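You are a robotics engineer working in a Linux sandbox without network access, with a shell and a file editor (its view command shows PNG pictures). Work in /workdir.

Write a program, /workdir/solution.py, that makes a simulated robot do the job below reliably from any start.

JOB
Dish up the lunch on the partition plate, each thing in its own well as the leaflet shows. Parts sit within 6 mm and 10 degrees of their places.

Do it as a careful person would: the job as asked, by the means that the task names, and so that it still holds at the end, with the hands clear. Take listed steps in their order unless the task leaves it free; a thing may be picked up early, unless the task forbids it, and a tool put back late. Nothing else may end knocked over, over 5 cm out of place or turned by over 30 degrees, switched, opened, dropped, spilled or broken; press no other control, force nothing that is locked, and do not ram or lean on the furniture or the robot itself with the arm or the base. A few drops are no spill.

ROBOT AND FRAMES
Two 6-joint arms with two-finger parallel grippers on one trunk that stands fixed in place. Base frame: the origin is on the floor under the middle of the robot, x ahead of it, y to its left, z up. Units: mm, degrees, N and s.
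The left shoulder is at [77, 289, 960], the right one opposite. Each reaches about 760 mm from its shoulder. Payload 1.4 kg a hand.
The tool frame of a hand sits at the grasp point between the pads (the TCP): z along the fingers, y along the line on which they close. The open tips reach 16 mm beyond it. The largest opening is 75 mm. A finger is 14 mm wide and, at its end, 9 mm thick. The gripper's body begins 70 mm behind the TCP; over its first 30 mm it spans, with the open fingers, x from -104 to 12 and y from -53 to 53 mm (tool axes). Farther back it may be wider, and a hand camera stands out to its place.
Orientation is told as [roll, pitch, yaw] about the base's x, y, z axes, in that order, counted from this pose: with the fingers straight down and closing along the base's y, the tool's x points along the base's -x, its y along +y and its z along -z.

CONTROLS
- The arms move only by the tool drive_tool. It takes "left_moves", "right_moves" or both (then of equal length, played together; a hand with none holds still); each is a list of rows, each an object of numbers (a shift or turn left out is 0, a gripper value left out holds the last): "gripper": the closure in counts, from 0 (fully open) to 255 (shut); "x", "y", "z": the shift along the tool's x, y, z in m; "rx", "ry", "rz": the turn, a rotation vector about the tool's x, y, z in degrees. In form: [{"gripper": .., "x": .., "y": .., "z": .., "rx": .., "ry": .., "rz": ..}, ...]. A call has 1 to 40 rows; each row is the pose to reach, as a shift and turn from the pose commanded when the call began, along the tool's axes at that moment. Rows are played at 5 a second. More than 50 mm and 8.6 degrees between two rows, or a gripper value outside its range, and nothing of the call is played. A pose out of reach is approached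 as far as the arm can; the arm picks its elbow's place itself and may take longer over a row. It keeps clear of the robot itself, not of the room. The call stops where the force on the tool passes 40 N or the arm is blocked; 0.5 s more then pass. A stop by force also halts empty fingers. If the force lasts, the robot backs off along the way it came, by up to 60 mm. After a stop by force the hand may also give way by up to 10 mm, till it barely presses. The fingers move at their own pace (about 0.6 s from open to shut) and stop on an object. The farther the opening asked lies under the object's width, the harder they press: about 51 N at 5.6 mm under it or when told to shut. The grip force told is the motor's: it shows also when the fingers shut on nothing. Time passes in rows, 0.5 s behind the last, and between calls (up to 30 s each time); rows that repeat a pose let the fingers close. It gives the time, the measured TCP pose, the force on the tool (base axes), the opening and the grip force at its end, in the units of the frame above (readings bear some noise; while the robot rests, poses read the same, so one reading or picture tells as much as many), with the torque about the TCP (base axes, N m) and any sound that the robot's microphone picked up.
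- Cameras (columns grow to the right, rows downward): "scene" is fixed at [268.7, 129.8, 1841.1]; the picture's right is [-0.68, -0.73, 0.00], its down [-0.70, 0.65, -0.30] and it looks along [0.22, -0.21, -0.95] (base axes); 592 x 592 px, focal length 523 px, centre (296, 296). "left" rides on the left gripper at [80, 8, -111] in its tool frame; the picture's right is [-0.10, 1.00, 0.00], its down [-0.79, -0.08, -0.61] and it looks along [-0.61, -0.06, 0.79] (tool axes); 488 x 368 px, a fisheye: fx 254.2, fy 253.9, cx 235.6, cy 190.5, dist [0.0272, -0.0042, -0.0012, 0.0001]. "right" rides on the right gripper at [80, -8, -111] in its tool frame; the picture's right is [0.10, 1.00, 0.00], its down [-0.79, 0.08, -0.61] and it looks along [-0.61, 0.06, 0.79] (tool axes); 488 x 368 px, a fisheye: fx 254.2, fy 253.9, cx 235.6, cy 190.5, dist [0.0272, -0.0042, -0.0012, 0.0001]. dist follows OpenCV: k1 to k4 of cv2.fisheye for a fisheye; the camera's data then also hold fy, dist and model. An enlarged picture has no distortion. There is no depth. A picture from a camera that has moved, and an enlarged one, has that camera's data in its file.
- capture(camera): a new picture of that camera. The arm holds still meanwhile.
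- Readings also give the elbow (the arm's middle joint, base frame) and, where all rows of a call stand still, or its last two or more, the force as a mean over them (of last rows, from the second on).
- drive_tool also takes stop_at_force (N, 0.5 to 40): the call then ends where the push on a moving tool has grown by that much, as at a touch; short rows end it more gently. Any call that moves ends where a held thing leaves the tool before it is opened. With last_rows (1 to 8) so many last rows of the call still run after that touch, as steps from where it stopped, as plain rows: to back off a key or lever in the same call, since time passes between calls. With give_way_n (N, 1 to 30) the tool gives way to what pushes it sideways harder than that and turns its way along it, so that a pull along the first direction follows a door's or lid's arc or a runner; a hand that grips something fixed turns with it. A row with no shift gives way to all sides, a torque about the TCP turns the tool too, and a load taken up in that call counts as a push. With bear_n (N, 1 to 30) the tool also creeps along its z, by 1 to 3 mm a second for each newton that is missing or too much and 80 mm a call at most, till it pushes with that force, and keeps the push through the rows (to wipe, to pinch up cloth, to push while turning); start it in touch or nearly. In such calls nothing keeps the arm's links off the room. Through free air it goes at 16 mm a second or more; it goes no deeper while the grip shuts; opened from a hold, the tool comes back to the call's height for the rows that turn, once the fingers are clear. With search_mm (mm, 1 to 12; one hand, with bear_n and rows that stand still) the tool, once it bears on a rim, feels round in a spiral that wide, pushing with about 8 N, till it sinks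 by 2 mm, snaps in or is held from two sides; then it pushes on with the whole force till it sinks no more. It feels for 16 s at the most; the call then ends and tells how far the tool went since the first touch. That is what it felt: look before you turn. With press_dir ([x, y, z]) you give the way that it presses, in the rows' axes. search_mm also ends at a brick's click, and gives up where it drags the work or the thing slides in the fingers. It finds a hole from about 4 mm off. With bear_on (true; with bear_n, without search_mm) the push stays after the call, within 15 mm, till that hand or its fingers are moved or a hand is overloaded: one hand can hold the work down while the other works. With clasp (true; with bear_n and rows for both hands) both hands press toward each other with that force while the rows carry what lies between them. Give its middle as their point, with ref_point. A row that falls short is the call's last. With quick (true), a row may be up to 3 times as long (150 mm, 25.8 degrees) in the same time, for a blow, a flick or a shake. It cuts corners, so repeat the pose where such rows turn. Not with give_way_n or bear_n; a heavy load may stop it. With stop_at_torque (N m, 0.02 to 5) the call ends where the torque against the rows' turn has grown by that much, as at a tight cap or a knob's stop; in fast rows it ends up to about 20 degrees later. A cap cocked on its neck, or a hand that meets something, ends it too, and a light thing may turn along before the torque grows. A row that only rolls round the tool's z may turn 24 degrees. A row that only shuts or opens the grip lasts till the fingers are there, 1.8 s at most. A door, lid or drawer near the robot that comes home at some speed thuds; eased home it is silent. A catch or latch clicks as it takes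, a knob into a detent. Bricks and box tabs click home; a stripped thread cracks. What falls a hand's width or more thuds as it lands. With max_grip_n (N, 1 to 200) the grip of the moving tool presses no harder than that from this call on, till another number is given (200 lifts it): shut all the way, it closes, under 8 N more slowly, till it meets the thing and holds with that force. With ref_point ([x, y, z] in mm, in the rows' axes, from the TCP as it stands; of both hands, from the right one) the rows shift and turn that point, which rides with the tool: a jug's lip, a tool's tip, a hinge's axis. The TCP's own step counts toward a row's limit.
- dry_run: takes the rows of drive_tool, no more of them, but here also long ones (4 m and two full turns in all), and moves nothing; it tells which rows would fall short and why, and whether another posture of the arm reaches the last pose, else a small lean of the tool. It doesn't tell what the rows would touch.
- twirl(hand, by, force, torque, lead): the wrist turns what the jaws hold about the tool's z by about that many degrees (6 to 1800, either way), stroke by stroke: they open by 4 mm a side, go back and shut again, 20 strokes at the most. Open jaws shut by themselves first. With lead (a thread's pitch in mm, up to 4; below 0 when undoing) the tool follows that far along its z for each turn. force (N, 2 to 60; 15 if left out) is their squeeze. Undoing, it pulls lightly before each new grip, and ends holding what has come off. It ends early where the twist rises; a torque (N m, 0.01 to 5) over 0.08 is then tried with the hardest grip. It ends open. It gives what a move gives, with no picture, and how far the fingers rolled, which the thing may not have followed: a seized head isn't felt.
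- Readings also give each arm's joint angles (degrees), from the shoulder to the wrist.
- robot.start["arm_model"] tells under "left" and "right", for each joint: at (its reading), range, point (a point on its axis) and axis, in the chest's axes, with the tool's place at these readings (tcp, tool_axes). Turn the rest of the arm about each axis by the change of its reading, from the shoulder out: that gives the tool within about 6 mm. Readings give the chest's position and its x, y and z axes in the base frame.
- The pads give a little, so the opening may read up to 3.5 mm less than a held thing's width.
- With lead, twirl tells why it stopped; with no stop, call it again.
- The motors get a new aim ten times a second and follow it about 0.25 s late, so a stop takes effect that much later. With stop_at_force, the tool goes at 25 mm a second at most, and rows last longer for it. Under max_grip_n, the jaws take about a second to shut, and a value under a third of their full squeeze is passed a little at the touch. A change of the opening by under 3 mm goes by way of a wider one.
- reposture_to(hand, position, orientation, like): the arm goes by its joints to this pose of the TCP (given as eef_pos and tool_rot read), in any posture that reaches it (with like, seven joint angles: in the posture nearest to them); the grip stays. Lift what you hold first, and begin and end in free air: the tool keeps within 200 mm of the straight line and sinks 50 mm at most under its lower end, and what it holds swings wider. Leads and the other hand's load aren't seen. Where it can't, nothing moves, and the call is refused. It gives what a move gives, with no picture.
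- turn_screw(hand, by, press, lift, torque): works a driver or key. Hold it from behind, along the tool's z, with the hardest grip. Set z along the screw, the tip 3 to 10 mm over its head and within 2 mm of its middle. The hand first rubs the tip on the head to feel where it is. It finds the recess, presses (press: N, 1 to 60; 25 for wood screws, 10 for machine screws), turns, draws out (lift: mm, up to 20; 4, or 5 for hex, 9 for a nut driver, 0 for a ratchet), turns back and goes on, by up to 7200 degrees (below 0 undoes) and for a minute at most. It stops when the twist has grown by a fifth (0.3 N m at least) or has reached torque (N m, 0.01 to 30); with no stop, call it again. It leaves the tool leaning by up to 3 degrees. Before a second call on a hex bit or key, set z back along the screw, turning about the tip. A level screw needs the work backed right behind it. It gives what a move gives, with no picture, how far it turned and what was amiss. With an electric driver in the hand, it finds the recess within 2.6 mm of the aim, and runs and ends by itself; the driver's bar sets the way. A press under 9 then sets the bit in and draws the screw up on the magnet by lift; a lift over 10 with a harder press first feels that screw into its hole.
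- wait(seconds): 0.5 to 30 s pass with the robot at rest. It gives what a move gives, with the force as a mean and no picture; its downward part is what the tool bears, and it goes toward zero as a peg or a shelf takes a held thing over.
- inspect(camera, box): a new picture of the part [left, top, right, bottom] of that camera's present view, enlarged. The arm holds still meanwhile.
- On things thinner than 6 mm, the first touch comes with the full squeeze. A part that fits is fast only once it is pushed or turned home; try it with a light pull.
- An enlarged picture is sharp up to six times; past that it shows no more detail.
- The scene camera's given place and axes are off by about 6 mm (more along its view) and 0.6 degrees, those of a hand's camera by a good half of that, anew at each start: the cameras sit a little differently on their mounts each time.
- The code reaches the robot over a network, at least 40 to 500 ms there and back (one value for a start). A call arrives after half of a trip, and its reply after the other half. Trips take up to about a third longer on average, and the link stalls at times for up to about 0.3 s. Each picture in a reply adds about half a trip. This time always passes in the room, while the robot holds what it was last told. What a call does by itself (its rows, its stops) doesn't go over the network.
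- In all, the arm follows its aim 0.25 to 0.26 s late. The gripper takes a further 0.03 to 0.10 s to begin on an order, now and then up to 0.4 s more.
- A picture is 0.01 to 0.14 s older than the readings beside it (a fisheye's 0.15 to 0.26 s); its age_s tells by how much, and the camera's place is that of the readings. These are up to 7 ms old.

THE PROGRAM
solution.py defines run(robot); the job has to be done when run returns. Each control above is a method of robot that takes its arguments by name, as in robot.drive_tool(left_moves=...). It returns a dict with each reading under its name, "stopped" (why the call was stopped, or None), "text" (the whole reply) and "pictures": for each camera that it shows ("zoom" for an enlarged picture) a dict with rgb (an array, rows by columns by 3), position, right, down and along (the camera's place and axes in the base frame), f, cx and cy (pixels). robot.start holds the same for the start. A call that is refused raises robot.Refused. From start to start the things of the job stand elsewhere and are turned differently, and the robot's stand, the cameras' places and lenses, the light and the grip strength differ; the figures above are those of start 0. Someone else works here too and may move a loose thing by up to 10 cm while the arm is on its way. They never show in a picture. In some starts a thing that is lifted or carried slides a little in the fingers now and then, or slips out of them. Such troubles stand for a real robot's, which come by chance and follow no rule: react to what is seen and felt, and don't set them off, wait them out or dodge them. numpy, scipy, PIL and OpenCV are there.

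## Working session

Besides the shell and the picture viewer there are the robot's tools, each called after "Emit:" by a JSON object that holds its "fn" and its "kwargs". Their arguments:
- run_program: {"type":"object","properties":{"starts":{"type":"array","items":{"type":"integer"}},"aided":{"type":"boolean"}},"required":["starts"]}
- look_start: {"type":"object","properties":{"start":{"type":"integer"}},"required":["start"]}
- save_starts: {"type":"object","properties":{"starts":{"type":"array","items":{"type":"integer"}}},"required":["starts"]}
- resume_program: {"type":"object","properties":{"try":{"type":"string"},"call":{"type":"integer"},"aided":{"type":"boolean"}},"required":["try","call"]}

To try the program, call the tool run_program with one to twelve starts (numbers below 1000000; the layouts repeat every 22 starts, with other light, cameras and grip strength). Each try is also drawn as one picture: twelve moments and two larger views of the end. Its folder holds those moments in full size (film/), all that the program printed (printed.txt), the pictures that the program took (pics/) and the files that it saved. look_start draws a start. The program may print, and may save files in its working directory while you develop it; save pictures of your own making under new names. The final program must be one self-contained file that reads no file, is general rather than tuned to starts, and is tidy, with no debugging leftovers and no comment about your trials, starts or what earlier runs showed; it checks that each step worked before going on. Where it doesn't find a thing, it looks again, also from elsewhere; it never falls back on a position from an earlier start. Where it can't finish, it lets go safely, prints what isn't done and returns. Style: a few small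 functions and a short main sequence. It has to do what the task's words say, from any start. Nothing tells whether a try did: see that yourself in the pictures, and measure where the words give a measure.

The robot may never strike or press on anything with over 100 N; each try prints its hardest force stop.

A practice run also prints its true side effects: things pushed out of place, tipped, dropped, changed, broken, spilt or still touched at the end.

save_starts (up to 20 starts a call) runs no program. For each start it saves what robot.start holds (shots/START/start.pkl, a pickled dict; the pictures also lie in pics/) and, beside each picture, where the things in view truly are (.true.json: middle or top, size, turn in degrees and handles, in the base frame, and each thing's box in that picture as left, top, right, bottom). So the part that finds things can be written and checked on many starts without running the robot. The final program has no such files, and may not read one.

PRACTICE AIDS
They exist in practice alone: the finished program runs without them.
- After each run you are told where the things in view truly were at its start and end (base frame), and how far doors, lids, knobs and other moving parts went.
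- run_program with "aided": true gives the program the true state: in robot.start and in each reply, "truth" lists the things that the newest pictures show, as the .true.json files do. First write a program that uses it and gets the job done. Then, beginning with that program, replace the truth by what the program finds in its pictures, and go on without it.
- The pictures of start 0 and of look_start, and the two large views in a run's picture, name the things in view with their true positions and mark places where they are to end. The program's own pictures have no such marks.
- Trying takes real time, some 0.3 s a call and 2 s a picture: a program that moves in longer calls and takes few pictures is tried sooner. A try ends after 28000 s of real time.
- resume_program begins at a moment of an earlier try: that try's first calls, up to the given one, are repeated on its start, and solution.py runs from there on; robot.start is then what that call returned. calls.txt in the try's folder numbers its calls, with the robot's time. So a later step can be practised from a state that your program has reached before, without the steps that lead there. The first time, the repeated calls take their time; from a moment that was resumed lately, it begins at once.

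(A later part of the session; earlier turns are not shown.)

```bash
cd /workdir; cat src/d_things.py src/e_plan.py
```

```text
# ---------------------------------------------------------------- the things

def likeness(tones, colour, shade=0.42):
    spread = np.array([shade, 0.05, 0.05]) + np.abs(colour) * [0, 0.12, 0.3]
    return np.exp((tones - np.float32(colour)) ** 2 @ np.float32(-0.5 / spread ** 2))


@dataclass(eq=False)
class Kind:
    """A sort of thing. Its frame has z up and its origin in the middle of its underside."""
    name: str
    colour: tuple  # of its patch, against steel
    patch: np.ndarray  # points on its upper face
    curves: list
    radius: float
    height: float
    face: float  # the height of its round outline
    grips: np.ndarray  # poses of the tool in its frame
    width: float  # between the fingers
    opening: float  # to reach round it
    squeeze: float
    length: float = 0.0  # along y, beyond the radius

    def body(self):
        ring = lathe((0.8 * self.radius, 0), (self.radius, self.face), (0.7 * self.radius, self.height))[::2]
        return np.vstack([ring + [0, y, 0] for y in {-self.length, 0, self.length}])

    def middle(self, pose):
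        return pose[:3, 3] + pose[:3, 2] * self.height / 2

    def heights(self, pose):
        return carry(pose, self.body())[:, 2]


def grip(height, tilt, depth):
    """The tool, leaning by `tilt`, on a body's axis at `height`, with the fingertips `depth` below that."""
    sin, cos = abs(np.sin(np.radians(tilt))), abs(np.cos(np.radians(tilt)))
    x = max(0.0, 6 - depth / (sin + cos))
    z = max(0.0, 16 - (depth - (6 - x) * sin) / cos)
    return shift(z=height) @ turn("y", -tilt) @ DOWN @ shift(-x * np.sign(tilt), 0, -z)


def grips(height, depth, tilts=(-25, -12, 0, 10, 20, 25, 30, 35, 40, 45, 50)):
    return np.array([grip(height, tilt, depth) for tilt in tilts])


def side_grips(height, tilts, across=0.0, along=-6.0):
    return shift(z=height) @ turn("y", -np.array(tilts)) @ DOWN @ shift(across, 0, along)


def disc(inner, outer, z):
    return lathe(*((radius, z) for radius in np.linspace(inner, outer, 4)))


def pillow(radius, bulge, height):
    """A round, flat body with a rounded edge."""
    return lathe(*((radius - bulge + bulge * np.cos(angle), height / 2 * (1 + np.sin(angle)))
                   for angle in np.linspace(-np.pi / 2, np.pi / 2, 9)))


def rim(radius, z, clarity=0.9):
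    return Curve(circle(radius, z, count=64), bright_line, clarity, elevations=(9, 90))


def cup(name, colour, radius, face, depth):
    return Kind(name, colour, disc(3, 17, face - 6), [rim(radius, face)], 29, face + 0.7, face,
                grips(face - 1, depth), width=57, opening=73, squeeze=25)


def sweet(name, colour, bulge, height):
    return Kind(name, colour, disc(9, 20, height - 4), [Curve(pillow(26.6, bulge, height), any_edge, 0.8, solid=True)],
                27, height, height / 2, grips(height / 2, height / 2 - 2.5), width=53, opening=69, squeeze=14)


DAL = cup("dal cup", (-0.7, 0.29, 1.2), 27.55, 37.6, 16)
RASAM = cup("rasam cup", (-0.8, 0.57, 0.31), 27.55, 37.6, 16)
GREENS = cup("greens cup", (-0.83, -0.26, 0.43), 27.55, 37.6, 16)
CURD = cup("curd cup", (0.08, -0.01, 0), 27.55, 37.6, 16)
GLOSSY, LAMP = (DAL, RASAM, GREENS), (0.8, 1, 1.3)  # these mirror the lamp's light
SPICE = cup("spice powder cup", (-0.33, 0.21, 0.31), 28.1, 25, 11.5)
CASHEW = cup("cashew cup", (-0.03, 0.12, 0.3), 28.1, 25, 11.5)
VADAI = sweet("vadai", (-0.15, 0.25, 0.5), 11.5, 19)
CAKE = sweet("jaggery cake", (-0.57, 0.3, 0.16), 3.5, 16)
DOME = lathe(*((15.6 * np.cos(angle), 16 + 15.6 * np.sin(angle)) for angle in np.linspace(-0.26, np.pi / 2, 9)))
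BALL = Kind(
    "sesame ball", (-0.62, 0.05, 0.03), disc(2, 10, 20), [Curve(DOME, dark_edge, 0.8, solid=True)],  # over its case
    17, 32, 16, grips(16, 8), width=32, opening=49, squeeze=12)
RICE = Kind(
    "rice bowl", (0.05, 0, 0.02), disc(5, 38, 35),
    [rim(56.8, 41.3, 0.8), Curve(circle(47.7, 30.5), any_edge, 0.4, elevations=(35, 90))],
    58, 42, 41, np.concatenate([shift(0, side * 55.5, 38) @ turn("x", -side * 12) @ grips(0, 6) for side in (1, -1)]),
    width=2, opening=20, squeeze=200)
TUMBLER = Kind(
    "tumbler", (-0.28, 0.04, 0.02), disc(3, 17, 70),
    [rim(28, 75.2), Curve(lathe((21.3, 0), (22.8, 2), (27.6, 74.8)), faint_edge, 0.8, solid=True, elevations=(-90, 35)),
     Curve(circle(21.3), faint_edge, 0.8, elevations=(-90, 0))],
    29, 75.5, 75,
    np.concatenate([grips(72, 15, (-35, -20, 0, 10, 20, 30, 40, 50)), side_grips(60, (-65, -50, 55, 60, 65, 70)),
                    side_grips(38, (-130, -110, -90, -70, -50, 70, 90, 110, 120, 130)), side_grips(16, (120, 130, 135)),
                    side_grips(11, range(132, 145, 3), -2.5, -10.5)]),
    width=52, opening=71, squeeze=25)
HANDLE = shift(0, -18, 8)  # where the spoon is held
SPOON = Kind(
    "spoon", (-0.46, -0.35, -0.34), block((-3, 0, 3), np.arange(-55, 1, 5), [11]),
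    [Curve(block((-5.6, 5.6), (-63, 8.8), (1.3, 12.9)), blue_edge, 0.8, solid=True),
     Curve(circle(1, 7.6) * [14.2, 19.7, 1] + [0, 44, 0], any_edge, 0.7)],
    11, 15, 8, np.concatenate([HANDLE @ turn("z", yaw) @ grips(1, 5, (-15, 0, 15, 25, 35, 45)) for yaw in (90, -90)]),
    width=11, opening=40, squeeze=25, length=53)

LYING = shift(z=25.7) @ turn("y", 86) @ shift(z=-36)  # the tumbler on its side, its mouth toward +x


@dataclass(eq=False)
class Thing:
    kind: Kind
    well: np.ndarray  # its place in the plate's frame
    under: object = None  # the thing that it is to be stacked on
    pose: np.ndarray = None
    seat: np.ndarray = None  # where it was last set down, in the plate's frame
    score: float = 0.0  # how clearly it was last seen
    doubted: np.ndarray = None  # where the last look before a grip did not show it
    placed: bool = False

    def middle(self):
        return self.kind.middle(self.pose)


def lunch():
    """The leaflet's steps, in their order."""
    steps = [(DAL, "dal"), (RASAM, "rasam"), (GREENS, "greens"), (CURD, "curd"), (TUMBLER, "tumbler"), (RICE, "rice"),
             (SPICE, "spice"), (CASHEW, "cashew"), (VADAI, "vadai"), (CAKE, "cake")]
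    things = [Thing(kind, shift(*WELLS[well][:2], -WELL_DEPTH)) for kind, well in steps]
    things += [Thing(under.kind, under.well @ shift(z=under.kind.height), under) for under in things[-2:]]
    things += [Thing(SPOON, shift(*SLOT, -WELL_DEPTH))]
    return things + [Thing(BALL, shift(*WELLS[well][:2], -WELL_DEPTH)) for well in ("left ball", "right ball")]


# ---------------------------------------------------------------- finding things

def is_lying(kind, pose):
    return kind is TUMBLER and slant(pose) > 45


def best_views(views, kind, pose, count=3):
    """The sharpest of the views that have the thing in sight."""
    outline = carry(pose, circle(min(kind.radius, 30), kind.face, count=12))
    worth = [sharpness(view.camera[:3, 3] - outline[0]) * max(len(view.tones(outline)) - 7, 0) for view in views]
    return [views[k] for k in np.argsort(worth)[::-1][:count] if worth[k] > max(0.3, 0.25 * max(worth))]


def colour_match(views, kind, pose):
    patch = kind.middle(pose) + disc(8, 20, 0) if is_lying(kind, pose) else carry(pose, kind.patch)
    tones = np.vstack([view.tones(patch) for view in views])
    if not len(tones):
        return 0.0
    glares = np.array([0, 0.05, 0.12, 0.25, 0.5] if kind in GLOSSY else [0])
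    colours = np.log(np.exp(kind.colour @ inv(TONES)) + np.outer(glares, LAMP)) @ TONES
    match = max(likeness(tones.mean(0), colour, 0.8) * (1 - glare / 2) for colour, glare in zip(colours, glares))
    return match ** (0.12 if kind is TUMBLER else 0.8)  # bare steel mirrors what is round it


def evenness(views, pose):
    """Near 1 if the pictures do not change along the tumbler's side, as on bare steel they do not."""
    changes = [0.0]
    for view in views:
        facing = bearing((inv(pose) @ view.camera)[:3, 3]) + np.linspace(-58, 58, 20)
        side = carry(pose @ turn("z", facing), np.linspace((23, 0, 8), (27, 0, 68), 20))
        light, free = view.sample(view.pixels(side))
        changes += list(abs(np.diff(np.log(light).mean(-1)))[free[:, 1:] & free[:, :-1]])
    return np.exp(-(max(np.mean(changes) - 0.01, 0) / 0.018) ** 2)


def fit_resting(views, kind, guess):
    """Fit a thing near a guessed pose, in each way that it may rest there."""
    if kind is SPOON:
        starts = [guess, guess @ shift(y=-27) @ turn("z", 180) @ shift(y=27)]
        fits = [fit_widely(views, start, kind.curves, [6, 6, 2, 1, 1, 8], 0.9, 3) for start in starts]
    elif is_lying(kind, guess):
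        ground = shift(*kind.middle(guess)) @ turn("z", bearing(guess[:3, 2])) @ shift(z=-25.7)
        fits = []
        for tries, yaw in product((3, 12), (0, 180)):
            if len(fits) < 2 or max(found.score for found in fits) > 0.25:
                fits.append(fit_widely(views, ground @ turn("z", yaw) @ LYING, kind.curves, [8, 8, 4, 2, 2, 7], 1.0, tries))
                fits[-1].score *= evenness(views, fits[-1].pose)
    else:
        face, down = shift(*carry(guess, UP[None] * kind.face)[0]), shift(z=-kind.face)
        fits = [fit(views, face @ down, kind.curves, [12, 12, 6, 0.01, 0.01, 0.01])]
        leaning = [(min(18, 500 / kind.radius), range(0, 360, 90), 1.03), (20, range(45, 360, 90), 0.7)]
        leaning += [(50, range(0, 360, 45), 0.7)] * (kind in (VADAI, CAKE))
        for tilt, yaws, enough in [(70, range(0, 360, 30), 1.1)] if kind is BALL else leaning:
            for yaw in yaws if 0.15 < max(found.score for found in fits) < enough else ():
                fits.append(fit(views, face @ turn("z", yaw) @ turn("y", tilt) @ down, kind.curves, [12, 12, 6, 10, 10, 4]))
                fits[-1].score -= 0.08
    return max(fits, key=lambda found: found.score)


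class Scan:
    """Maps over a patch of the table that tell where each kind of thing may be."""

    def __init__(self, views, grid):
        self.views, self.grid = views, grid

    def blend(self, z, rate):
        """The mean over the views, the sharpest counting most, of what `rate` makes of each at that height."""
        total, weight = np.zeros((2, *self.grid.xy.shape[:2]))
        for view in self.views:
            cells = self.grid.window(view.camera[:2, 3] + [60, 0], 330)
            if min(total[cells].shape) > 10:
                tone, sharp = self.grid.seen(view, z, cells)
                score, sure = rate(tone, sharp > 0)
                total[cells] += score * (sure * sharp) ** 2
                weight[cells] += (sure * sharp) ** 2
        return total / (weight + 0.005)

    def shade(self, z, colour):
        return self.blend(z, lambda tone, free: (likeness(tone, colour), free))

    def round_places(self, kind, zones):
        """Where a ring of the thing's size has its colour inside."""
        def rate(tone, free):
            ring, share = ring_score(self.grid, tone, free, kind.radius - 1)
            patch = abs(self.grid.kernel(kind.radius)) <= 0.6 * kind.radius
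            colour = correlate(tone * free[..., None], patch) / np.maximum(correlate(free, patch), 1)[..., None]
            return cv2.dilate(ring * likeness(colour, kind.colour), np.ones((3, 3))), share > 0.7

        floors = TABLE_TOP, MAT_TOP, PLATE_TOP
        scores = [cv2.GaussianBlur(self.blend(floor + kind.face, rate), (0, 0), 1) for floor in floors]
        return [shift(*xy, floors[np.argmax(scores, 0)[self.grid.index(xy)]])
                for zone in zones.values() for xy in self.grid.peaks(np.max(scores, 0) * zone - 0.03, 20, 5)]

    def bars(self, yaw, half_length, *lanes):
        """Kernels that take the mean over parallel bars, from pairs of offset and half width."""
        at = self.grid.kernel(half_length + 15) * np.exp(-1j * np.radians(yaw))
        masks = [(abs(at.real) < half_length) & (abs(at.imag - offset) < half_width) for offset, half_width in lanes]
        return [mask / mask.sum() for mask in masks]

    def handle_score(self, blue, yaw):
        """How much a blue bar runs that way between two stretches of another colour."""
        inside, left, right = (correlate(blue, bar) for bar in self.bars(yaw, 33, (0, 6), (20, 6), (-20, 6)))
        return inside - np.maximum(left, right) - 0.1

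    def barrel_score(self, yaw):
        """How much two edges run that way, with steel between them that changes only across."""
        inside, *sides = self.bars(yaw, 32, (0, 22), (26, 5), (-26, 5))

        def rate(tone, free):
            slope = (np.gradient(tone, axis=0) + 1j * np.gradient(tone, axis=1)) * np.exp(-1j * np.radians(yaw))
            free = cv2.erode(free.astype(np.uint8), np.ones((3, 3)))
            along, across = (free * part / (part + 0.04) for part in norm([slope.real, slope.imag], axis=-1))
            edges = np.minimum(*(correlate(cv2.dilate(across - along, np.ones((2, 2))), side) for side in sides))
            steel = correlate(likeness(tone, TUMBLER.colour, 2) ** 0.5, inside)
            return (0.1 + edges + correlate(0.5 * across - 1.5 * along, inside)) * steel, correlate(free, inside) > 0.8

        return self.blend(PLATE_TOP + 18, rate)

    def long_places(self, score, zones, count):
        """Where, and which way, that score is best."""
        yaws = np.arange(0, 180, 12)
        scores = [score(yaw) for yaw in yaws]
        return [shift(*xy, floor) @ turn("z", yaws[np.argmax(scores, 0)[self.grid.index(xy)]])
                for floor, zone in zones.items() for xy in self.grid.peaks(np.max(scores, 0) * zone, 25, count)]

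    def guesses(self, kind, zones):
        """The likeliest poses of a thing in each of the zones, which are masks over the grid by their heights."""
        if kind is SPOON:
            score = partial(self.handle_score, self.shade(MAT_TOP + 8, kind.colour))
            return [place @ turn("z", 90) @ shift(y=27) for place in self.long_places(score, zones, 3)]
        lying = self.long_places(self.barrel_score, zones, 6) if kind is TUMBLER else []
        return self.round_places(kind, zones) + [place @ LYING for place in lying]


def overlap(kind, pose, other):
    """Whether a thing at that pose would be in the other, and not just lean on it."""
    x, y, z = ((kind.middle(pose) - other.middle()) @ np.array([pose[:3, :3], other.pose[:3, :3]])).T
    return (max(np.hypot(x, y)) < 0.75 * (kind.radius + other.kind.radius)
            and max(abs(z)) < 0.35 * (kind.height + other.kind.height))


# ---------------------------------------------------------------- obstacles

@dataclass
class Box:
    """An obstacle that stands on the origin of its pose: a box with rounded upright edges."""
    pose: np.ndarray
    half: tuple  # of the rectangle between the middles of its round corners
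    radius: float
    height: float

    def distance(self, points):
        x, y, z = np.moveaxis(carry(inv(self.pose), points), -1, 0)
        side = np.hypot(np.maximum(abs(x) - self.half[0], 0), np.maximum(abs(y) - self.half[1], 0)) - self.radius
        return np.maximum(side, abs(z - self.height / 2) - self.height / 2)


def thing_box(kind, pose):
    return Box(pose, (0, kind.length), kind.radius, kind.height)


def slab(top):
    return Box(np.eye(4), (2000, 2000), 100, top)


ROBOT = [Box(np.eye(4), (148, 600), 20, 852)] + [Box(shift(*at[:2]), (0, 0), 50, 1030) for at in SHOULDERS.values()]
MAROON, LEAF, BASIN_BLUE, PAPER = (-0.85, 0.34, -0.01), (-0.57, -0.28, 0.48), (-0.6, -0.37, -0.26), (0.15, 0, 0)


def patch_points(grid, mask):
    """The points of a mask's large patches."""
    labels, _ = ndimage.label(ndimage.binary_opening(mask))
    return grid.xy[(labels > 0) & (np.bincount(labels.ravel())[labels] > 300)]


def find_mat(scan):
    points = patch_points(scan.grid, scan.shade(MAT_TOP, MAROON) + scan.shade(MAT_TOP, LEAF) > 0.3)
    if not len(points):
        raise Mishap("the mat is not in sight")
    frame = turn("z", (cv2.minAreaRect(points.astype(np.float32))[2] + 45) % 90 - 45)
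    low, high = np.percentile(points @ frame[:2, :2], [0.1, 99.9], axis=0)
    return Box(frame @ shift(*(low + high) / 2), (high - low) / 2, 0, MAT_TOP)


def find_basin(scan):
    """The blue basin on the left, and the laundry in it."""
    points = patch_points(scan.grid, scan.shade(MAT_TOP + 38, BASIN_BLUE) > 0.2)
    if not len(points):
        return []
    rows = np.unique(points[:, 0])
    middle = shift((rows[0] + rows[-1]) / 2, np.median([points[points[:, 0] == x, 1].min() for x in rows]) + 130)
    return [Box(middle, (200, 110), 20, 794), Box(middle, (160, 70), 20, 850)]


def find_leaflet(scan, mat):
    """The leaflet, by the straight edge of its foot beyond the mat."""
    paper = scan.shade(TABLE_TOP, PAPER)
    places = block(mat.half[0] + np.arange(-10, 120, 3), np.arange(-450, 0, 12), [TABLE_TOP], [0], [0], np.arange(-14, 15, 2))
    feet, strip = mat.pose @ twist(places), block([0], np.arange(-205, 206, 10), [0])
    rise = sum(np.sign(x) * paper[scan.grid.index(carry(feet, strip + [x, 0, 0]))].sum(-1) for x in (-9, -3, 3, 9))
    return Box(feet[rise.argmax()] @ turn("y", 15) @ shift(60, 0, -30), (40, 200), 20, 360)


# ---------------------------------------------------------------- choosing how to grip and where to look from

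REGRIP, TOO_COSTLY = 6.0, 80.0  # the cost of one more pick and place, and of what is not to be tried


def fingertips(opening):
    return block((-7, 7), np.outer((1, -1), (opening / 2, opening / 2 + 9)).ravel(), (16,))


def hand_points(opening):
    """Points all over a hand, and how much more room than the fingers each is to have."""
    fingers = [fingertips(opening) - [0, 0, z] for z in (0, 14)]
    for corners in finger(opening, 1), finger(opening, -1):
        fingers += [corners, (corners[4:] + corners[:-4]) / 2]
    body = [block(np.linspace(-104, 12, 5), np.linspace(-53, 53, 5), (-70,)), block((-104, -45, 12), (-53, 53), (-100, -170)),
            carry(shift(88, 0, -123) @ turn("y", -38), block((-12, 12), (-22, 0, 22), (-13, 13))),
            block((35, 55), (-22, 22), (-108,))]
    fingers, body = np.vstack(fingers), np.vstack(body)
    return np.vstack([fingers, body]), np.repeat([0, 9], [len(fingers), len(body)])


def effort(arm, tools, opening, boxes):
    """What speaks against each of these poses of the tool: strain, leaning, failed tries, and want of room."""
    strain = np.maximum(*(arm.strain(shift(z=rise) @ tools) for rise in (0, 40)))
    in_reach = strain <= 1.15
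    cost = 3 * strain ** 2 + 100 * np.maximum(strain - 1, 0) + 1000 * ~in_reach + 0.8 * (1 + tools[..., 2, 2])
    cost += sum(4 * np.exp(-np.sum(((tools - pose) / [0.7, 0.7, 0.7, 50]) ** 2, (-1, -2))) for pose in arm.balked)
    points, room = hand_points(opening)
    points = carry(tools[in_reach], points)
    for box in boxes:
        near = box.distance(tools[in_reach][:, :3, 3]) < 190
        crowding = np.zeros(len(near))
        crowding[near] = 4 * np.exp(np.minimum((room - box.distance(points[near])).max(-1) / 3.5, 5))
        cost[in_reach] += crowding
    return cost


def variants(kind, picking):
    """The turns of the tool round a thing that leave it the same hold, and what each costs."""
    if kind is not SPOON:
        return turn("z", np.arange(0, 360, 10)), np.zeros(36)
    yaws, rolls = block(range(-45, 46, 15), range(-10, 11, 5)).T if picking else np.zeros((2, 1))
    return HANDLE @ turn("z", yaws) @ turn("y", rolls) @ inv(HANDLE), (yaws / 30) ** 2


def grip_costs(table, arm, thing, pose, holds):
    """For each hold on the thing at that pose: the best pose of the tool, and its cost."""
    kind, floor, picking = thing.kind, table.floor(thing.kind, pose), pose is thing.pose
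    boxes = table.boxes(but=thing) + [slab(floor - 8)] + ([] if picking else table.boxes_to_come(before=thing))
    turns, cost = variants(kind, picking)
    tools = pose @ turns[:, None] @ holds
    lift = np.maximum(floor - carry(tools, fingertips(kind.opening))[..., 2].min(-1), 0)
    tools[..., 2, 3] += lift
    cost = cost[:, None] + effort(arm, tools, kind.opening, boxes) + 8 * tools[..., 2, 1] ** 2 + (lift - lift.min()) ** 2 / 4
    return tools[cost.argmin(0), np.arange(len(holds))], cost.min(0)


def rests(table, thing):
    """Where, in the plate's frame, a thing can be put down for a new grip."""
    kind = thing.kind
    places = [shift(x, side * y) for x, y in ((-72, 74), (42, 72), (-100, 95)) for side in (1, -1)]
    places += [shift(*WELLS["rice"][:2], -WELL_DEPTH)] * (kind is TUMBLER)
    if is_lying(kind, thing.pose):
        places = [places[-1] @ turn("z", yaw) @ LYING for yaw in range(0, 360, 15)]
    elif kind is SPOON:
        places = [shift(*SLOT) @ turn("z", yaw) for yaw in range(0, 360, 30)]
    elif kind is RICE:
        places = []
    boxes = table.thing_boxes(but=thing) + table.boxes_to_come(before=thing)
    return [place for place in places if all(box.distance(carry(table.plate @ place, kind.body())).min() > 5 for box in boxes)]


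def plan(table, thing, early):
    """The first leg of the cheapest way to the thing's well: the arm, its grip, and where the thing is to go.

    If it is too early for the well, that leg ends at a rest. Gives None if there is no way.
    """
    for places in [thing.well], [thing.well, *rests(table, thing)]:
        options = [[grip_costs(table, arm, thing, pose, thing.kind.grips) for arm in table.arms]
                   for pose in [thing.pose, *table.plate @ np.array(places)]]
        costs = np.array([[cost for _, cost in option] for option in options])
        legs = costs[:, None] + costs + REGRIP
        steps, onward = legs.min((2, 3)), np.where(np.arange(len(costs)) == 1, 0, np.inf)
        for _ in range(2):
            onward[2:] = (steps + onward).min(1)[2:]
        onward[1] += 1000 * early
        total, stop = (steps[0] + onward).min(), (steps[0] + onward).argmin()
        if total < 2 * REGRIP:
            break
    hand, hold = np.unravel_index(legs[0, stop].argmin(), legs.shape[2:])
    return (table.arms[hand], options[0][hand][0][hold], places[stop - 1]) if total < TOO_COSTLY else None


def in_the_way(table, thing, leg):
    """The neighbour off the plate that the fingers would touch on that leg, or that leaves no leg at all. Or None."""
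    points, room = ((carry(leg[1], hand_points(thing.kind.opening)[0]), 1) if leg else
                    (carry(thing.pose, thing.kind.body()), 30))
    gaps = {other: thing_box(other.kind, other.pose).distance(points).min()
            for other in table.others([thing]) if not table.on_plate(other.pose)}
    return min((other for other in gaps if gaps[other] < room), key=gaps.get, default=None)


def viewpoint(arm, point, spin, boxes):
    """The pose of the tool, spun so about its own axis, whose camera best shows that point, and its cost."""
    lens = arm.calibration.mount[:3, 3] + np.outer((200, 225, 255, 300, 360), turn("y", -18)[:3, 2])
    leans = turn("z", bearing(point - SHOULDERS[arm.hand])) @ turn("y", -np.arange(0, 51, 5))
    tools = np.concatenate([shift(*point) @ leans @ DOWN @ turn("z", spin) @ shift(*-seen) for seen in lens])
    cameras = (tools @ arm.calibration.mount)[:, :3, 3]
    costs = effort(arm, tools, OPEN, boxes + [slab(825)]) - 3 * sharpness(cameras - point)
    return tools[costs.argmin()], costs.min()
```

```bash
cd /workdir; cat src/f_arm.py src/g_table.py
```

```text
# ---------------------------------------------------------------- moving

BENDS = 0, -0.12, 0.12, -0.25, 0.25, -0.4, 0.4


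def glide(hand, start, goal, pace, bend=0.0):
    """Poses from start to goal, round the shoulder, easing in and out, at most `pace` mm apart.

    The way bows out to the side by `bend` times its length.
    """
    ends = []
    for pose in start, goal:
        out = pose[:3, 3] - SHOULDERS[hand]
        roll, pitch, yaw = Rotation.from_matrix((pose @ DOWN)[:3, :3]).as_euler("xyz", degrees=True)
        ends.append(np.array([norm(out[:2]), bearing(out), out[2], roll, pitch, wrap(yaw - bearing(out))]))
    way, arc = ends[1] - ends[0], np.radians(max(ends[0][0], ends[1][0]))
    aside = bend * np.array([-way[1] * arc, way[0] / arc, 0, 0, 0, 0])
    length = norm(way[:3] * [1, arc, 1]) * (1 + abs(bend))
    angle = norm(way[3:5]) + abs(way[1] + way[5])
    times = np.linspace(0, 1, int(1.5 * max(length, 5 * angle) / pace) + 2)[1:, None]
    shares = times ** 2 * (3 - 2 * times)
    radius, azimuth, z, roll, pitch, yaw = (ends[0] + shares * way + (4 * shares * (1 - shares)) ** 0.7 * aside).T
    return (shift(*SHOULDERS[hand]) @ turn("z", azimuth) @ twist(np.c_[radius, 0 * z, z, np.zeros((len(z), 3))])
            @ turn("z", yaw) @ turn("y", pitch) @ turn("x", roll) @ DOWN)


def fall_risk(load, boxes):
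    """How badly a thing may land, for the points on it along a way: the more, the higher and the more over others."""
    shadow = load * [1, 1, 0] + [0, 0, PLATE_TOP + 1]
    over = np.any([box.distance(shadow).min(1) < 0 for box in boxes], axis=0)
    return np.mean((0.25 + over) * (load[..., 2].min(1) - MAT_TOP))


def in_rows(poses):
    """The poses after the first, with more put in wherever a step is too long for one row."""
    steps = [untwist(inv(pose) @ after) for pose, after in zip(poses, poses[1:])]
    return [pose @ twist(step * share) for pose, step in zip(poses, steps)
            for share in np.linspace(0, 1, int(max(norm(step[:3]) / 40, norm(step[3:]) / 8)) + 2)[1:]]


class Arm:
    """One arm with its hand and camera. Its methods take and give true poses, not those that the motors read."""

    def __init__(self, robot, hand):
        self.robot, self.hand, self.side = robot, hand, np.sign(SHOULDERS[hand][1])
        self.note(robot.start)
        self.aim, self.white, self.sightings = self.read, np.zeros(3, np.float32), []
        self.balked = []  # the poses that it could not get to
        self.thing = self.hold = None  # what it holds, and the tool's pose in the frame of that
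        self.first_hold = self.origin = None  # that hold, and the tool's pose, when the fingers closed
        self.calibration = Calibration(hand, inv(self.read) @ told_camera(robot.start["pictures"][hand]))

    def note(self, reply):
        self.read = tool_pose(reply[self.hand + "_eef_pos"], *reply[self.hand + "_tool_rot"])
        self.opening = reply[self.hand + "_grip_width"]

    def tool(self):
        return self.calibration.tool(self.read)

    def strain(self, tools):
        return np.maximum(Posture(self.hand, tools).strain(), Posture(self.hand, self.calibration.reading(tools)).strain())

    def drive(self, aims, opening=None, **options):
        """Play poses, as the motors are to read them, as far as they are in reach."""
        aims = in_rows([self.aim, *aims])
        for first in range(0, len(aims), 40):
            part = aims[first:first + 40]
            rows = [dict(zip(("x", "y", "z", "rx", "ry", "rz"), (untwist(inv(self.aim) @ aim) / np.repeat([1000, 1], 3)).tolist()))
                    for aim in part]
            if opening is not None:
                rows[0]["gripper"] = round(255 * (1 - opening / OPEN))
            self.play(rows, part[-1], options)
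            if self.aim is not part[-1]:
                break

    def play(self, rows, aim, options):
        try:
            reply = self.robot.drive_tool(**{self.hand + "_moves": rows}, **options)
        except self.robot.Refused as refusal:
            raise Mishap(str(refusal)) from refusal
        self.note(reply)
        fell_short = "out of reach" in reply["text"] and gap(self.read, aim).max() > 5
        self.aim = self.read if reply["stopped"] or fell_short else aim
        if self.thing:
            self.thing.pose = self.tool() @ inv(self.hold)
        if self.thing and "left the tool" in (reply["stopped"] or ""):
            self.lose_thing()
        elif self.aim is not aim:
            self.balked.append(aim)
        if reply["stopped"]:
            raise Mishap(reply["stopped"])

    def lose_thing(self):
        """It has slipped out, so it will lie somewhere under the hand."""
        thing, self.thing = self.thing, None
        thing.pose = shift(z=PLATE_TOP - 5 - thing.kind.heights(thing.pose).min()) @ thing.pose

    def set_fingers(self, opening, squeeze=200):
        self.drive([self.aim] * 2, opening, max_grip_n=squeeze)

    def within_reach(self, tools, limit=1.0):
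        """The poses, each drawn in toward the shoulder as far as it takes."""
        inward, pulls = -Posture(self.hand, tools).out, np.arange(0, 200 if self.strain(tools).max() > limit else 1, 2.0)
        drawn = twist(np.multiply.outer(pulls, np.c_[inward, 0 * inward])) @ tools
        return drawn[(np.maximum(self.strain(drawn), limit) + pulls[:, None] / 1000).argmin(0), np.arange(len(tools))]

    def path(self, start, goal, bend=0.0):
        return self.within_reach(glide(self.hand, start, goal, 20 if self.thing else 32, bend))

    def crossing(self, start, goal, boxes, points, bend):
        """The lowest way, bent so, that leaves room for these points on the hand. Gives its cost, ends and poses."""
        ways, droop = [], max(self.aim[2, 3] - self.read[2, 3], 0)
        for height in np.arange(min(start[2, 3], goal[2, 3], 960), 961, 12):
            ends = [shift(z=max(height - pose[2, 3], 0)) @ pose for pose in (start, goal)]
            poses = self.path(*ends, bend)
            swept = carry(poses, points) - droop * UP
            ways.append((max(18 - min(box.distance(swept).min() for box in boxes), 0), ends, poses))
            if not ways[-1][0]:
                break
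        crowding, ends, poses = min(ways, key=lambda way: way[0])
        cramp = max(270 - poses[:, 0, 3].min(), 0) + 200 * max(self.strain(poses).max() - 1, 0)
        return 20 * crowding + cramp + 10 * abs(bend), ends, poses

    def travel(self, goal, boxes, opening=None):
        """Up, across and down. A load goes round other things rather than over them."""
        start, points = self.calibration.tool(self.aim), hand_points(max(self.opening, opening or 0))[0]
        if self.thing:
            load = carry(inv(self.hold), self.thing.kind.body())
            ways = [self.crossing(start, goal, boxes, np.vstack([points, load]), bend) for bend in BENDS]
            _, ends, poses = min(ways, key=lambda way: way[0] + fall_risk(carry(way[2], load), boxes))
        else:
            _, ends, poses = self.crossing(start, goal, boxes, points, 0)
        down = self.path(ends[1], goal)
        self.drive(self.calibration.reading(np.concatenate([self.path(start, ends[0]), poses, down, down[[-1, -1]]])), opening)

    def reach(self, goal, **options):
        """A short, direct move. The aim leads by as much as the soft joints now trail it."""
        if norm((goal - self.tool())[:2, 3]) > 80:
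            raise Mishap("the hand has not got there")
        aim = self.calibration.reading(self.within_reach(goal[None], 1.2)[0]) @ inv(self.read) @ self.aim
        self.drive(glide(self.hand, self.aim, aim, 10), **options)

    def lower(self, goal):
        """Gently to a pose where it may touch."""
        thing = self.thing
        try:
            self.reach(goal, stop_at_force=25)
        except Mishap:
            if self.thing is not thing:
                raise
        if gap(self.tool(), goal)[0] > 5.5:
            self.balked.append(goal)
            raise Mishap("something is in the way")

    def settle(self, goal):
        for _ in range(3):
            if gap(self.tool(), goal)[0] > 0.8:
                self.reach(goal)

    def view(self):
        """A picture, taken with the arm at rest."""
        for _ in range(3):
            picture = self.robot.capture(camera=self.hand)["pictures"][self.hand]
            before, self.read = self.read, told_camera(picture) @ inv(self.calibration.told_mount)
            if gap(before, self.read)[0] < 1.2:
                break
        return View(picture, self)


# ---------------------------------------------------------------- keeping track of the table

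FAINT, SURE, PLAIN = 0.25, 0.55, 0.75  # scores of a thing that is seen


class Table:
    """What is known of the plate, the things and the furniture, and the arms that work among them."""

    def __init__(self, robot):
        self.arms, self.things = [Arm(robot, hand) for hand in SHOULDERS], lunch()
        self.plate = self.mat = None
        self.working = self.arms[0]
        self.furniture = [slab(835)]
        self.duds = []  # the places where a thing was seen but could not be taken

    def others(self, but):
        """The things, save these, that are known to lie somewhere."""
        but = [*but, *(arm.thing for arm in self.arms)]
        return [thing for thing in self.things if thing.pose is not None and thing not in but]

    def thing_boxes(self, but=None):
        return [thing_box(thing.kind, thing.pose) for thing in self.others([but])]

    def boxes_to_come(self, before):
        """The things still to be served ahead of that one, in their wells."""
        ahead = self.things[:self.things.index(before)]
        return [thing_box(thing.kind, self.plate @ thing.well) for thing in ahead if not thing.placed]

    def plate_box(self):
        return Box(self.plate @ shift(z=-106.5), PLATE_HALF - 18, 18, 100)

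    def boxes(self, but=None):
        return self.thing_boxes(but) + self.furniture + ROBOT + ([] if self.plate is None else [self.plate_box()])

    def on_plate(self, pose):
        return self.plate_box().distance(np.array([[*pose[:2, 3], TABLE_TOP]]))[0] < 0

    def floor(self, kind, pose):
        """How low the fingertips may go beside a thing at that pose."""
        return self.plate[2, 3] + 1.5 if self.on_plate(pose) else min(MAT_TOP + 1.5, kind.middle(pose)[2] - 4)

    def in_place(self, thing):
        off = inv(self.plate @ thing.well) @ thing.pose
        aside, raised = norm(thing.kind.middle(off)[:2]), thing.kind.middle(off)[2] - thing.kind.height / 2
        turned = bearing(off[:3, 0]) if thing.kind is SPOON else 0
        return norm([aside / (3.5 if thing.under else 5.5), raised / 9, slant(off) / 13, turned / 9]) < 1

    # -- moving about

    def park(self, arm):
        pose = tool_pose((250, arm.side * 390, 960))
        if gap(arm.tool(), pose)[0] > 60:
            arm.travel(pose, self.boxes())

    def travel(self, arm, goal, opening=None):
        for other in self.arms:
            if other is not arm:
                self.park(other)
        self.working = arm
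        arm.travel(goal, self.boxes(), opening)

    def view_from(self, arm, pose, opening=OPEN):
        self.travel(arm, pose, opening)
        return arm.view()

    def look_at(self, point, spins=(-40, 40)):
        """Views of a point from several sides, by the arm at work unless the other sees much better."""
        point = np.minimum(point, [np.inf, np.inf, 795])
        options = {arm: [viewpoint(arm, point, spin, self.boxes()) for spin in spins] for arm in self.arms}
        arm = min(options, key=lambda arm: np.mean([cost for _, cost in options[arm]]) - 0.8 * (arm is self.working))
        return [self.view_from(arm, pose) for pose, cost in options[arm] if cost < TOO_COSTLY]

    def sweep(self, offset=0):
        """Views of all the table. Each offset gives other viewpoints."""
        x, y = min(self.plate[0, 3], 460), self.plate[1, 3]
        rows = [(x - 125, 930, 5), (x - 10, 930, 0), (x + 100, 930, -15), (x + 190, 900, -38)]
        spots = [(*row, 370) for row in rows] + [(*row, 150) for row in rows[::-1]]
        return [self.view_from(arm, tool_pose((ahead, y + arm.side * (aside + offset), z), 0, pitch, arm.side * offset))
                for arm in self.arms[::-1] for ahead, z, pitch, aside in spots]

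    # -- the plate

    def move_plate(self, pose):
        for thing in self.others([]):
            if self.on_plate(thing.pose):
                thing.pose = pose @ inv(self.plate) @ thing.pose
        self.plate = pose

    def refit_plate(self, views):
        """Correct the plate's pose by these views. Tells whether they let it be where it was."""
        found = fit([view.without(self.things) for view in views], self.plate, PLATE_CURVES, [10, 10, 5, 0.3, 0.3, 2])
        if found.score > 0.45 and found.count > 60:
            self.move_plate(found.pose)
        return found.score > 0.3 or found.count < 100

    def find_plate(self, arm):
        """Look from one place after another till the plate is in sight. Gives the view and the plate's pose in it."""
        for x, y in (380, 60), (420, 160), (330, 120), (440, 0), (400, 260):
            view = self.view_from(arm, tool_pose((x, arm.side * y, 930), 0, -10, -arm.side * 10))
            found = self.plate is not None and fit_plate(view.without(self.things), self.plate) or search_plate(view)
            if found:
                return view, found.pose
        raise Mishap("the plate is not in sight")

    def calibrate(self, arm):
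        """See the plate from many postures, to learn how the arm and its camera truly stand."""
        view, pose = self.find_plate(arm)
        arm.sightings.append(sight(view, pose))
        plate, views = calibrate([arm], level(pose)), [view]
        ahead = shift(*plate[:3, 3]) @ turn("z", bearing(plate[:3, 3] - SHOULDERS[arm.hand]))
        for x, y, z, tilt, yaw in ((-40, 0, 110, 0, 70), (-60, 60, 100, 15, 35), (-30, 0, 110, 0, 0), (-40, 0, 110, 0, -70),
                                   (-60, -60, 100, 15, -35), (20, 0, 90, 40, 0), (-100, 0, 130, 25, 0)):
            view = self.view_from(arm, ahead @ tool_pose((x, y, z), 0, -tilt, yaw))
            if found := fit_plate(view, plate):
                views.append(view)
                arm.sightings.append(sight(view, found.pose))
                plate = calibrate([arm], plate)
        for view in views:
            view.place()
        arm.white[:] = steel_colour(views, plate)
        self.plate = plate

    # -- the things

    def survey(self):
        """Calibrate the arms, and find the plate, the furniture and all the things."""
        for arm in self.arms:
            self.calibrate(arm)
        self.plate = calibrate(self.arms, self.plate)
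        views = self.sweep()
        for view in views:
            if found := fit_plate(view, self.plate, 1):
                view.arm.sightings.append(sight(view, found.pose))
        self.plate = calibrate(self.arms, self.plate)
        for view in views:
            view.place()
        scan = Scan(views, Grid((150, -650), (930, 760)))
        self.mat = find_mat(scan)
        self.furniture = [slab(TABLE_TOP), find_leaflet(scan, self.mat), *find_basin(scan)]
        self.search(views, self.things, FAINT)
        for thing in self.things:
            if thing.score < PLAIN:
                self.locate(thing, views)

    def examine(self, views, kind, guess):
        """The fit of a thing near a guessed pose, scored by its edges, its colour, and whether it can lie there."""
        views = best_views(views, kind, guess)
        if not views:
            return Fit(guess, 0.0, 0)
        found = fit_resting(views, kind, guess)
        middle, lowest = kind.middle(found.pose), kind.heights(found.pose).min()
        sunk = (self.plate[2, 3] - 13 - lowest) / 6 if self.on_plate(found.pose) else (TABLE_TOP - 6 - lowest) / 10
        sunk = max(sunk, 0, *(-box.distance(middle[None])[0] / 8 for box in self.furniture),
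                   *((kind.radius / 2 - box.distance(middle[None])[0]) / 8 for box in ROBOT))
        duds = sum(norm(dud - middle) < 20 for dud in self.duds)
        found.score *= colour_match(views, kind, found.pose) * np.exp(-sunk ** 2) * 0.7 ** duds
        return found

    def finds(self, views, wanted, around=None):
        """Pairs of fit and kind, the best first, for these things anywhere on the table or round a point."""
        low, high = self.mat.pose[:2, 3] - self.mat.half - 70, self.mat.pose[:2, 3] + self.mat.half + (200, 70)
        if around is not None:
            low, high = np.maximum(low, around[:2] - 230), np.minimum(high, around[:2] + 230)
        scan = Scan(views, Grid(low, np.maximum(high, low + 60)))
        points = np.insert(scan.grid.xy, 2, PLATE_TOP + 1, axis=-1)
        room = np.all([box.distance(points) > 10 for box in self.furniture + ROBOT], axis=0)
        plate = self.plate_box().distance(points - 25 * UP) < 0
        finds = [(self.examine(views, kind, guess), kind) for kind in dict.fromkeys(thing.kind for thing in wanted)
                 for guess in scan.guesses(kind, {MAT_TOP - 3: room & ~plate, PLATE_TOP - 5: plate})]
        return sorted(finds, key=lambda find: -find[0].score)

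    def is_free(self, kind, pose, but):
        return not any(overlap(kind, pose, other) for other in self.others(but))

    def search(self, views, wanted, least, around=None):
        """Set the poses of those of the things that are found with that score. Gives the rest."""
        wanted = list(wanted)
        for found, kind in self.finds(views, wanted, around) if wanted else ():
            thing = next((thing for thing in wanted if thing.kind is kind), None)
            if thing and found.score > least and self.is_free(kind, found.pose, wanted):
                thing.pose, thing.score = found.pose, found.score
                wanted.remove(thing)
        return wanted

    def reexamine(self, views, thing):
        """The fit of a thing where it was last seen. Most likely it still sits as it was set down, or has rolled a little."""
        kind, views = thing.kind, best_views(views, thing.kind, thing.pose)
        fits = [self.examine(views, kind, thing.pose)]
        seated = thing.seat is not None and norm(kind.middle(self.plate @ thing.seat) - thing.middle()) < 25
        if views and seated and (fits[0].score < SURE or abs(slant(fits[0].pose) - slant(thing.seat)) < 40):
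            tries, bonus = (16, 1.5) if is_lying(kind, thing.seat) else (1, 1.2)
            for one in filter(None, (thing, thing.under)):
                fits.append(fit_widely([view.without([one.under]) for view in views], self.plate @ one.seat, kind.curves,
                                       [6, 6, 0.15, 0.01, 0.01, 8], PLAIN, tries))
                fits[-1].score *= bonus * colour_match(views, kind, fits[-1].pose)
        return max(fits, key=lambda found: found.score)

    def update(self, views, thing):
        """Find the thing and its neighbours anew in these views."""
        around, unsure, thing.score = thing.middle(), [], 0.0
        if views and self.on_plate(thing.pose):
            self.refit_plate(views)
        near = [other for other in self.others([thing]) if not other.placed and norm(other.middle() - around) < 170]
        for other in thing, *near:
            found = self.reexamine(views, other)
            if found.score > (FAINT if other is thing else SURE) and self.is_free(other.kind, found.pose, [other]):
                other.pose, other.score = found.pose, found.score
            if thing.score < SURE if other is thing else found.count > 40 and found.score < FAINT:
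                unsure.append(other)
        self.search(views, unsure, SURE, around)

    def confirm(self, thing, pose):
        """Look closely for the thing at that pose, and follow it if it is near there. Gives the clearest fit."""
        fits, thing.pose = [Fit(None, 0.0, 0)], pose
        for spins in (-40, 40), (70, 0, -70), (-40, 40):
            before = thing.middle()
            self.update(self.look_at(before, spins), thing)
            if norm((thing.middle() - before)[:2]) < 25:
                fits.append(Fit(thing.pose, thing.score, 0))
                if thing.score > SURE or len(fits) > 2:
                    break
        return max(fits, key=lambda found: found.score)

    def locate(self, thing, views=None):
        """Find the thing where it was last seen, or else anywhere on the table. Tells whether it was found.

        The longer the search has brought nothing clearer, the fainter a fit will do.
        """
        best = Fit(None, 0.0, 0) if thing.pose is None else self.confirm(thing, thing.pose)
        for offset, enough in (0, SURE), (30, 0.4), (-30, 0.33):
            if best.score > enough:
                break
            views = views if views and not offset else self.sweep(offset)
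            for found in [found for found, kind in self.finds(views, [thing])
                          if found.score > 0.15 and self.is_free(kind, found.pose, [thing])][:3]:
                if best.score < SURE:
                    best = max(best, self.confirm(thing, found.pose), key=lambda found: found.score)
        thing.pose, thing.score = best.pose, best.score
        return thing.pose is not None

    def inspect(self):
        """Look over the whole plate, and unmark the things that no longer seem to be in their wells."""
        corners = carry(self.plate, np.array([[60, 90, 15], [-70, 90, 15], [-70, -90, 15], [60, -90, 15]]))
        views = [view for corner in corners for view in self.look_at(corner, (0,))]
        hidden = [thing.under for thing in self.things if thing.placed]
        for thing in self.things:
            if thing.placed and thing not in hidden:
                best = best_views(views, thing.kind, thing.pose, 1) or views
                self.refit_plate(best)
                found = self.reexamine(best, thing)
                thing.placed = found.score > SURE and self.in_place(replace(thing, pose=found.pose))
```

```bash
cd /workdir; cat src/h_job.py; cat build.sh; cat tmp/ed.py
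```

```text
# ---------------------------------------------------------------- picking and placing

def backed(tool, distance):
    """The tool moved up by that much, in the plane between its fingers."""
    way = UP - tool[2, 1] * tool[:3, 1]
    return shift(*way * distance / way[2]) @ tool


def clear_of(thing, tool):
    """The tool moved up till its fingertips are over the thing."""
    return backed(tool, thing.kind.heights(thing.pose).max() - tool[2, 3] + 32)


def squared(hold):
    """The hold on the spoon once the closing fingers have turned it square to them."""
    return HANDLE @ turn("z", 90 - (bearing(hold[:3, 1]) + 90) % 180) @ inv(HANDLE) @ hold


def check_hold(arm, view):
    """See how the held thing sits between the fingers, and tell how clearly. The rice bowl may go on sagging."""
    thing, kind = arm.thing, arm.thing.kind
    if abs(arm.opening - kind.width) > 0.2 * kind.width + 3:
        raise Mishap("the fingers do not hold it")
    hold, sway = (arm.hold, 4) if kind is RICE else (arm.first_hold, 1.5)
    guess = view.tool @ inv(hold)
    found = fit_widely([view.without([thing.under])], guess, kind.curves, [3, 3, 3, sway, sway, 3], PLAIN, 8)
    if found.score > SURE and gap(found.pose, guess)[0] < 14:
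        thing.pose = found.pose if kind is RICE else with_likely_depth(view, kind, found.pose, guess)
        arm.hold = inv(thing.pose) @ view.tool
    return found.score


def with_likely_depth(view, kind, pose, guess):
    """One view tells little of the distance, so move the pose along the line of sight toward the guess."""
    ray = kind.middle(pose) - view.camera[:3, 3]
    ray, weights = ray / norm(ray), np.array([1.5, 1.5, 3]) ** -2
    return shift(*ray * (ray * weights @ (kind.middle(guess) - kind.middle(pose))) / (ray * weights @ ray + 1 / 9)) @ pose


def aim(table, arm, thing, tool):
    """Come over the thing and correct the grip by a last look. Found twice at one place, it need not show from here."""
    kind = thing.kind
    view = table.view_from(arm, clear_of(thing, tool), kind.opening).without([thing.under])
    spin = 2.5 if kind is SPOON or is_lying(kind, thing.pose) else 0.01
    found = fit_widely([view], thing.pose, kind.curves, [4, 4, 1.2, 0.3, 0.3, spin], PLAIN, 4)
    if found.score > 0.45 and gap(found.pose, thing.pose)[0] < 12:
        tool, thing.pose = found.pose @ inv(thing.pose) @ tool, found.pose
    elif thing.doubted is None or norm(thing.doubted - thing.middle()) > 8:
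        thing.doubted = thing.middle()
        raise Mishap("it is not where it was")
    return tool


def pick(table, arm, thing, tool):
    kind, tool = thing.kind, aim(table, arm, thing, tool)
    arm.settle(backed(clear_of(thing, tool), -6))
    arm.reach(backed(tool, 5), stop_at_force=25)
    arm.lower(tool)
    arm.set_fingers(0, kind.squeeze)
    before, hold = thing.pose, inv(thing.pose) @ arm.tool()
    arm.hold = arm.first_hold = squared(hold) if kind is SPOON else hold
    arm.thing, arm.origin, thing.seat = thing, arm.tool(), None
    arm.reach(backed(arm.tool(), 45 if kind is RICE else 25))
    if kind is not RICE and arm.opening < kind.width / 3:
        arm.thing, thing.pose = None, before
        table.duds.append(thing.middle())
        raise Mishap("the fingers shut on nothing")
    view = arm.view()
    held = check_hold(arm, view)
    if kind is SPOON and held < FAINT:
        raise Mishap("it hangs askew")
    if kind is RICE and fit([view], before, kind.curves, [3, 3, 1, 1, 1, 1]).score > max(SURE, held):
        raise Mishap("it has stayed behind")


def put(table, arm, place):
    """Set the held thing down at that place of the plate's frame."""
    thing = arm.thing
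    for _ in range(4):
        (tool,), (cost,) = grip_costs(table, arm, thing, table.plate @ place, arm.hold[None])
        if cost > TOO_COSTLY:
            raise Mishap("its place is out of reach with this grip")
        target = inv(table.plate) @ tool @ inv(arm.hold)
        table.travel(arm, shift(z=50) @ tool)
        for rise in 16, 4:
            view = arm.view()
            check_hold(arm, view)
            if not table.refit_plate([view]) and rise == 16:
                raise Mishap("the plate is not where it was")
            goal = table.plate @ target @ arm.hold
            if (gap(goal, tool) > (12, 10)).any():
                break
            arm.reach(shift(z=rise) @ goal, stop_at_force=25)
        else:
            arm.lower(goal)
            thing.seat = place
            let_go(arm)
            thing.pose = table.plate @ place
            return
    raise Mishap("it does not keep still in the fingers")


def let_go(arm):
    thing, arm.thing = arm.thing, None
    arm.set_fingers(17 if thing.kind is SPOON else thing.kind.opening)  # its slot is narrow
    arm.reach(clear_of(thing, arm.tool()))


def put_back(table, arm):
    """Set the held thing down where it came from, or where it touches on the way down."""
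    table.travel(arm, backed(arm.origin, 30))
    with suppress(Mishap):
        arm.reach(arm.origin, stop_at_force=15)
    if arm.thing:
        let_go(arm)


def recover(table):
    """After a mishap: back off upward, empty the hand, and make sure of the plate."""
    arm = table.working
    for _ in range(3):
        with suppress(Mishap):
            if arm.tool()[2, 3] < 880:
                arm.reach(backed(arm.tool(), 30))
            if arm.thing:
                put_back(table, arm)
            return table.move_plate(level(table.find_plate(arm)[1]))
    if arm.thing:
        let_go(arm)


def serve(table, thing, early=False, make_room=True):
    """Bring one thing to its well, till it is seen to sit there. Ahead of its turn, only bring it onto the plate."""
    table.duds.clear()
    if thing.under and not early:
        thing.well[:2, 3] = (thing.under.well + inv(table.plate) @ thing.under.pose)[:2, 3] / 2
    lifted = False
    for _ in range(10):
        try:
            if not table.locate(thing) or early and thing.seat is not None:
                break
            if table.in_place(thing):
                thing.placed, thing.seat = True, thing.well
                return
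            leg = plan(table, thing, early)
            if make_room and (neighbour := in_the_way(table, thing, leg)):
                make_room = False
                serve(table, neighbour, early=True, make_room=False)
            elif leg:
                arm, tool, place = leg
                pick(table, arm, thing, tool)
                lifted = True
                put(table, arm, place)
            elif thing.score > PLAIN:
                return print(f"{thing.kind.name}: no grip has room and is in reach")
            else:
                table.duds.append(thing.middle())
        except Mishap as mishap:
            print(f"{thing.kind.name}: {mishap}")
            recover(table)
    if lifted and thing.score < FAINT:
        raise Mishap(f"the {thing.kind.name} has fallen, and may lie anywhere in the way")


def serve_all(table):
    """A tumbler on its side is fetched first, while the empty plate leaves room for the hand."""
    for thing in table.things:
        if thing.pose is not None and is_lying(thing.kind, thing.pose):
            serve(table, thing, early=True)
    for thing in table.things:
        if not thing.placed and (not thing.under or thing.under.placed):
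            serve(table, thing)


def run(robot):
    table = Table(robot)
    try:
        table.survey()
        serve_all(table)
        table.inspect()
        serve_all(table)
        for arm in table.arms:
            table.park(arm)
    except Mishap as mishap:
        print(f"Stopped: {mishap}")
    for thing in table.things:
        if not thing.placed:
            print(f"Not done: the {thing.kind.name} is not seen in its well.")
#!/bin/sh
# ./build.sh        -> final solution.py ;  ./build.sh dev [extra.py] -> with logging
cd /workdir; cat src/*.py > solution.py
if [ "$1" = dev ]; then cat exp/dev.py $2 >> solution.py; fi
python3 -c "import ast;ast.parse(open('solution.py').read())" && wc -l solution.py
def sub(f,a,b):
    f=[p for p in __import__('glob').glob('/workdir/src/*.py') if p.split('/')[-1].startswith(f)][0] if len(f)==1 else f
    s=open(f).read(); assert s.count(a)==1,(f,a,s.count(a)); open(f,'w').write(s.replace(a,b))
```

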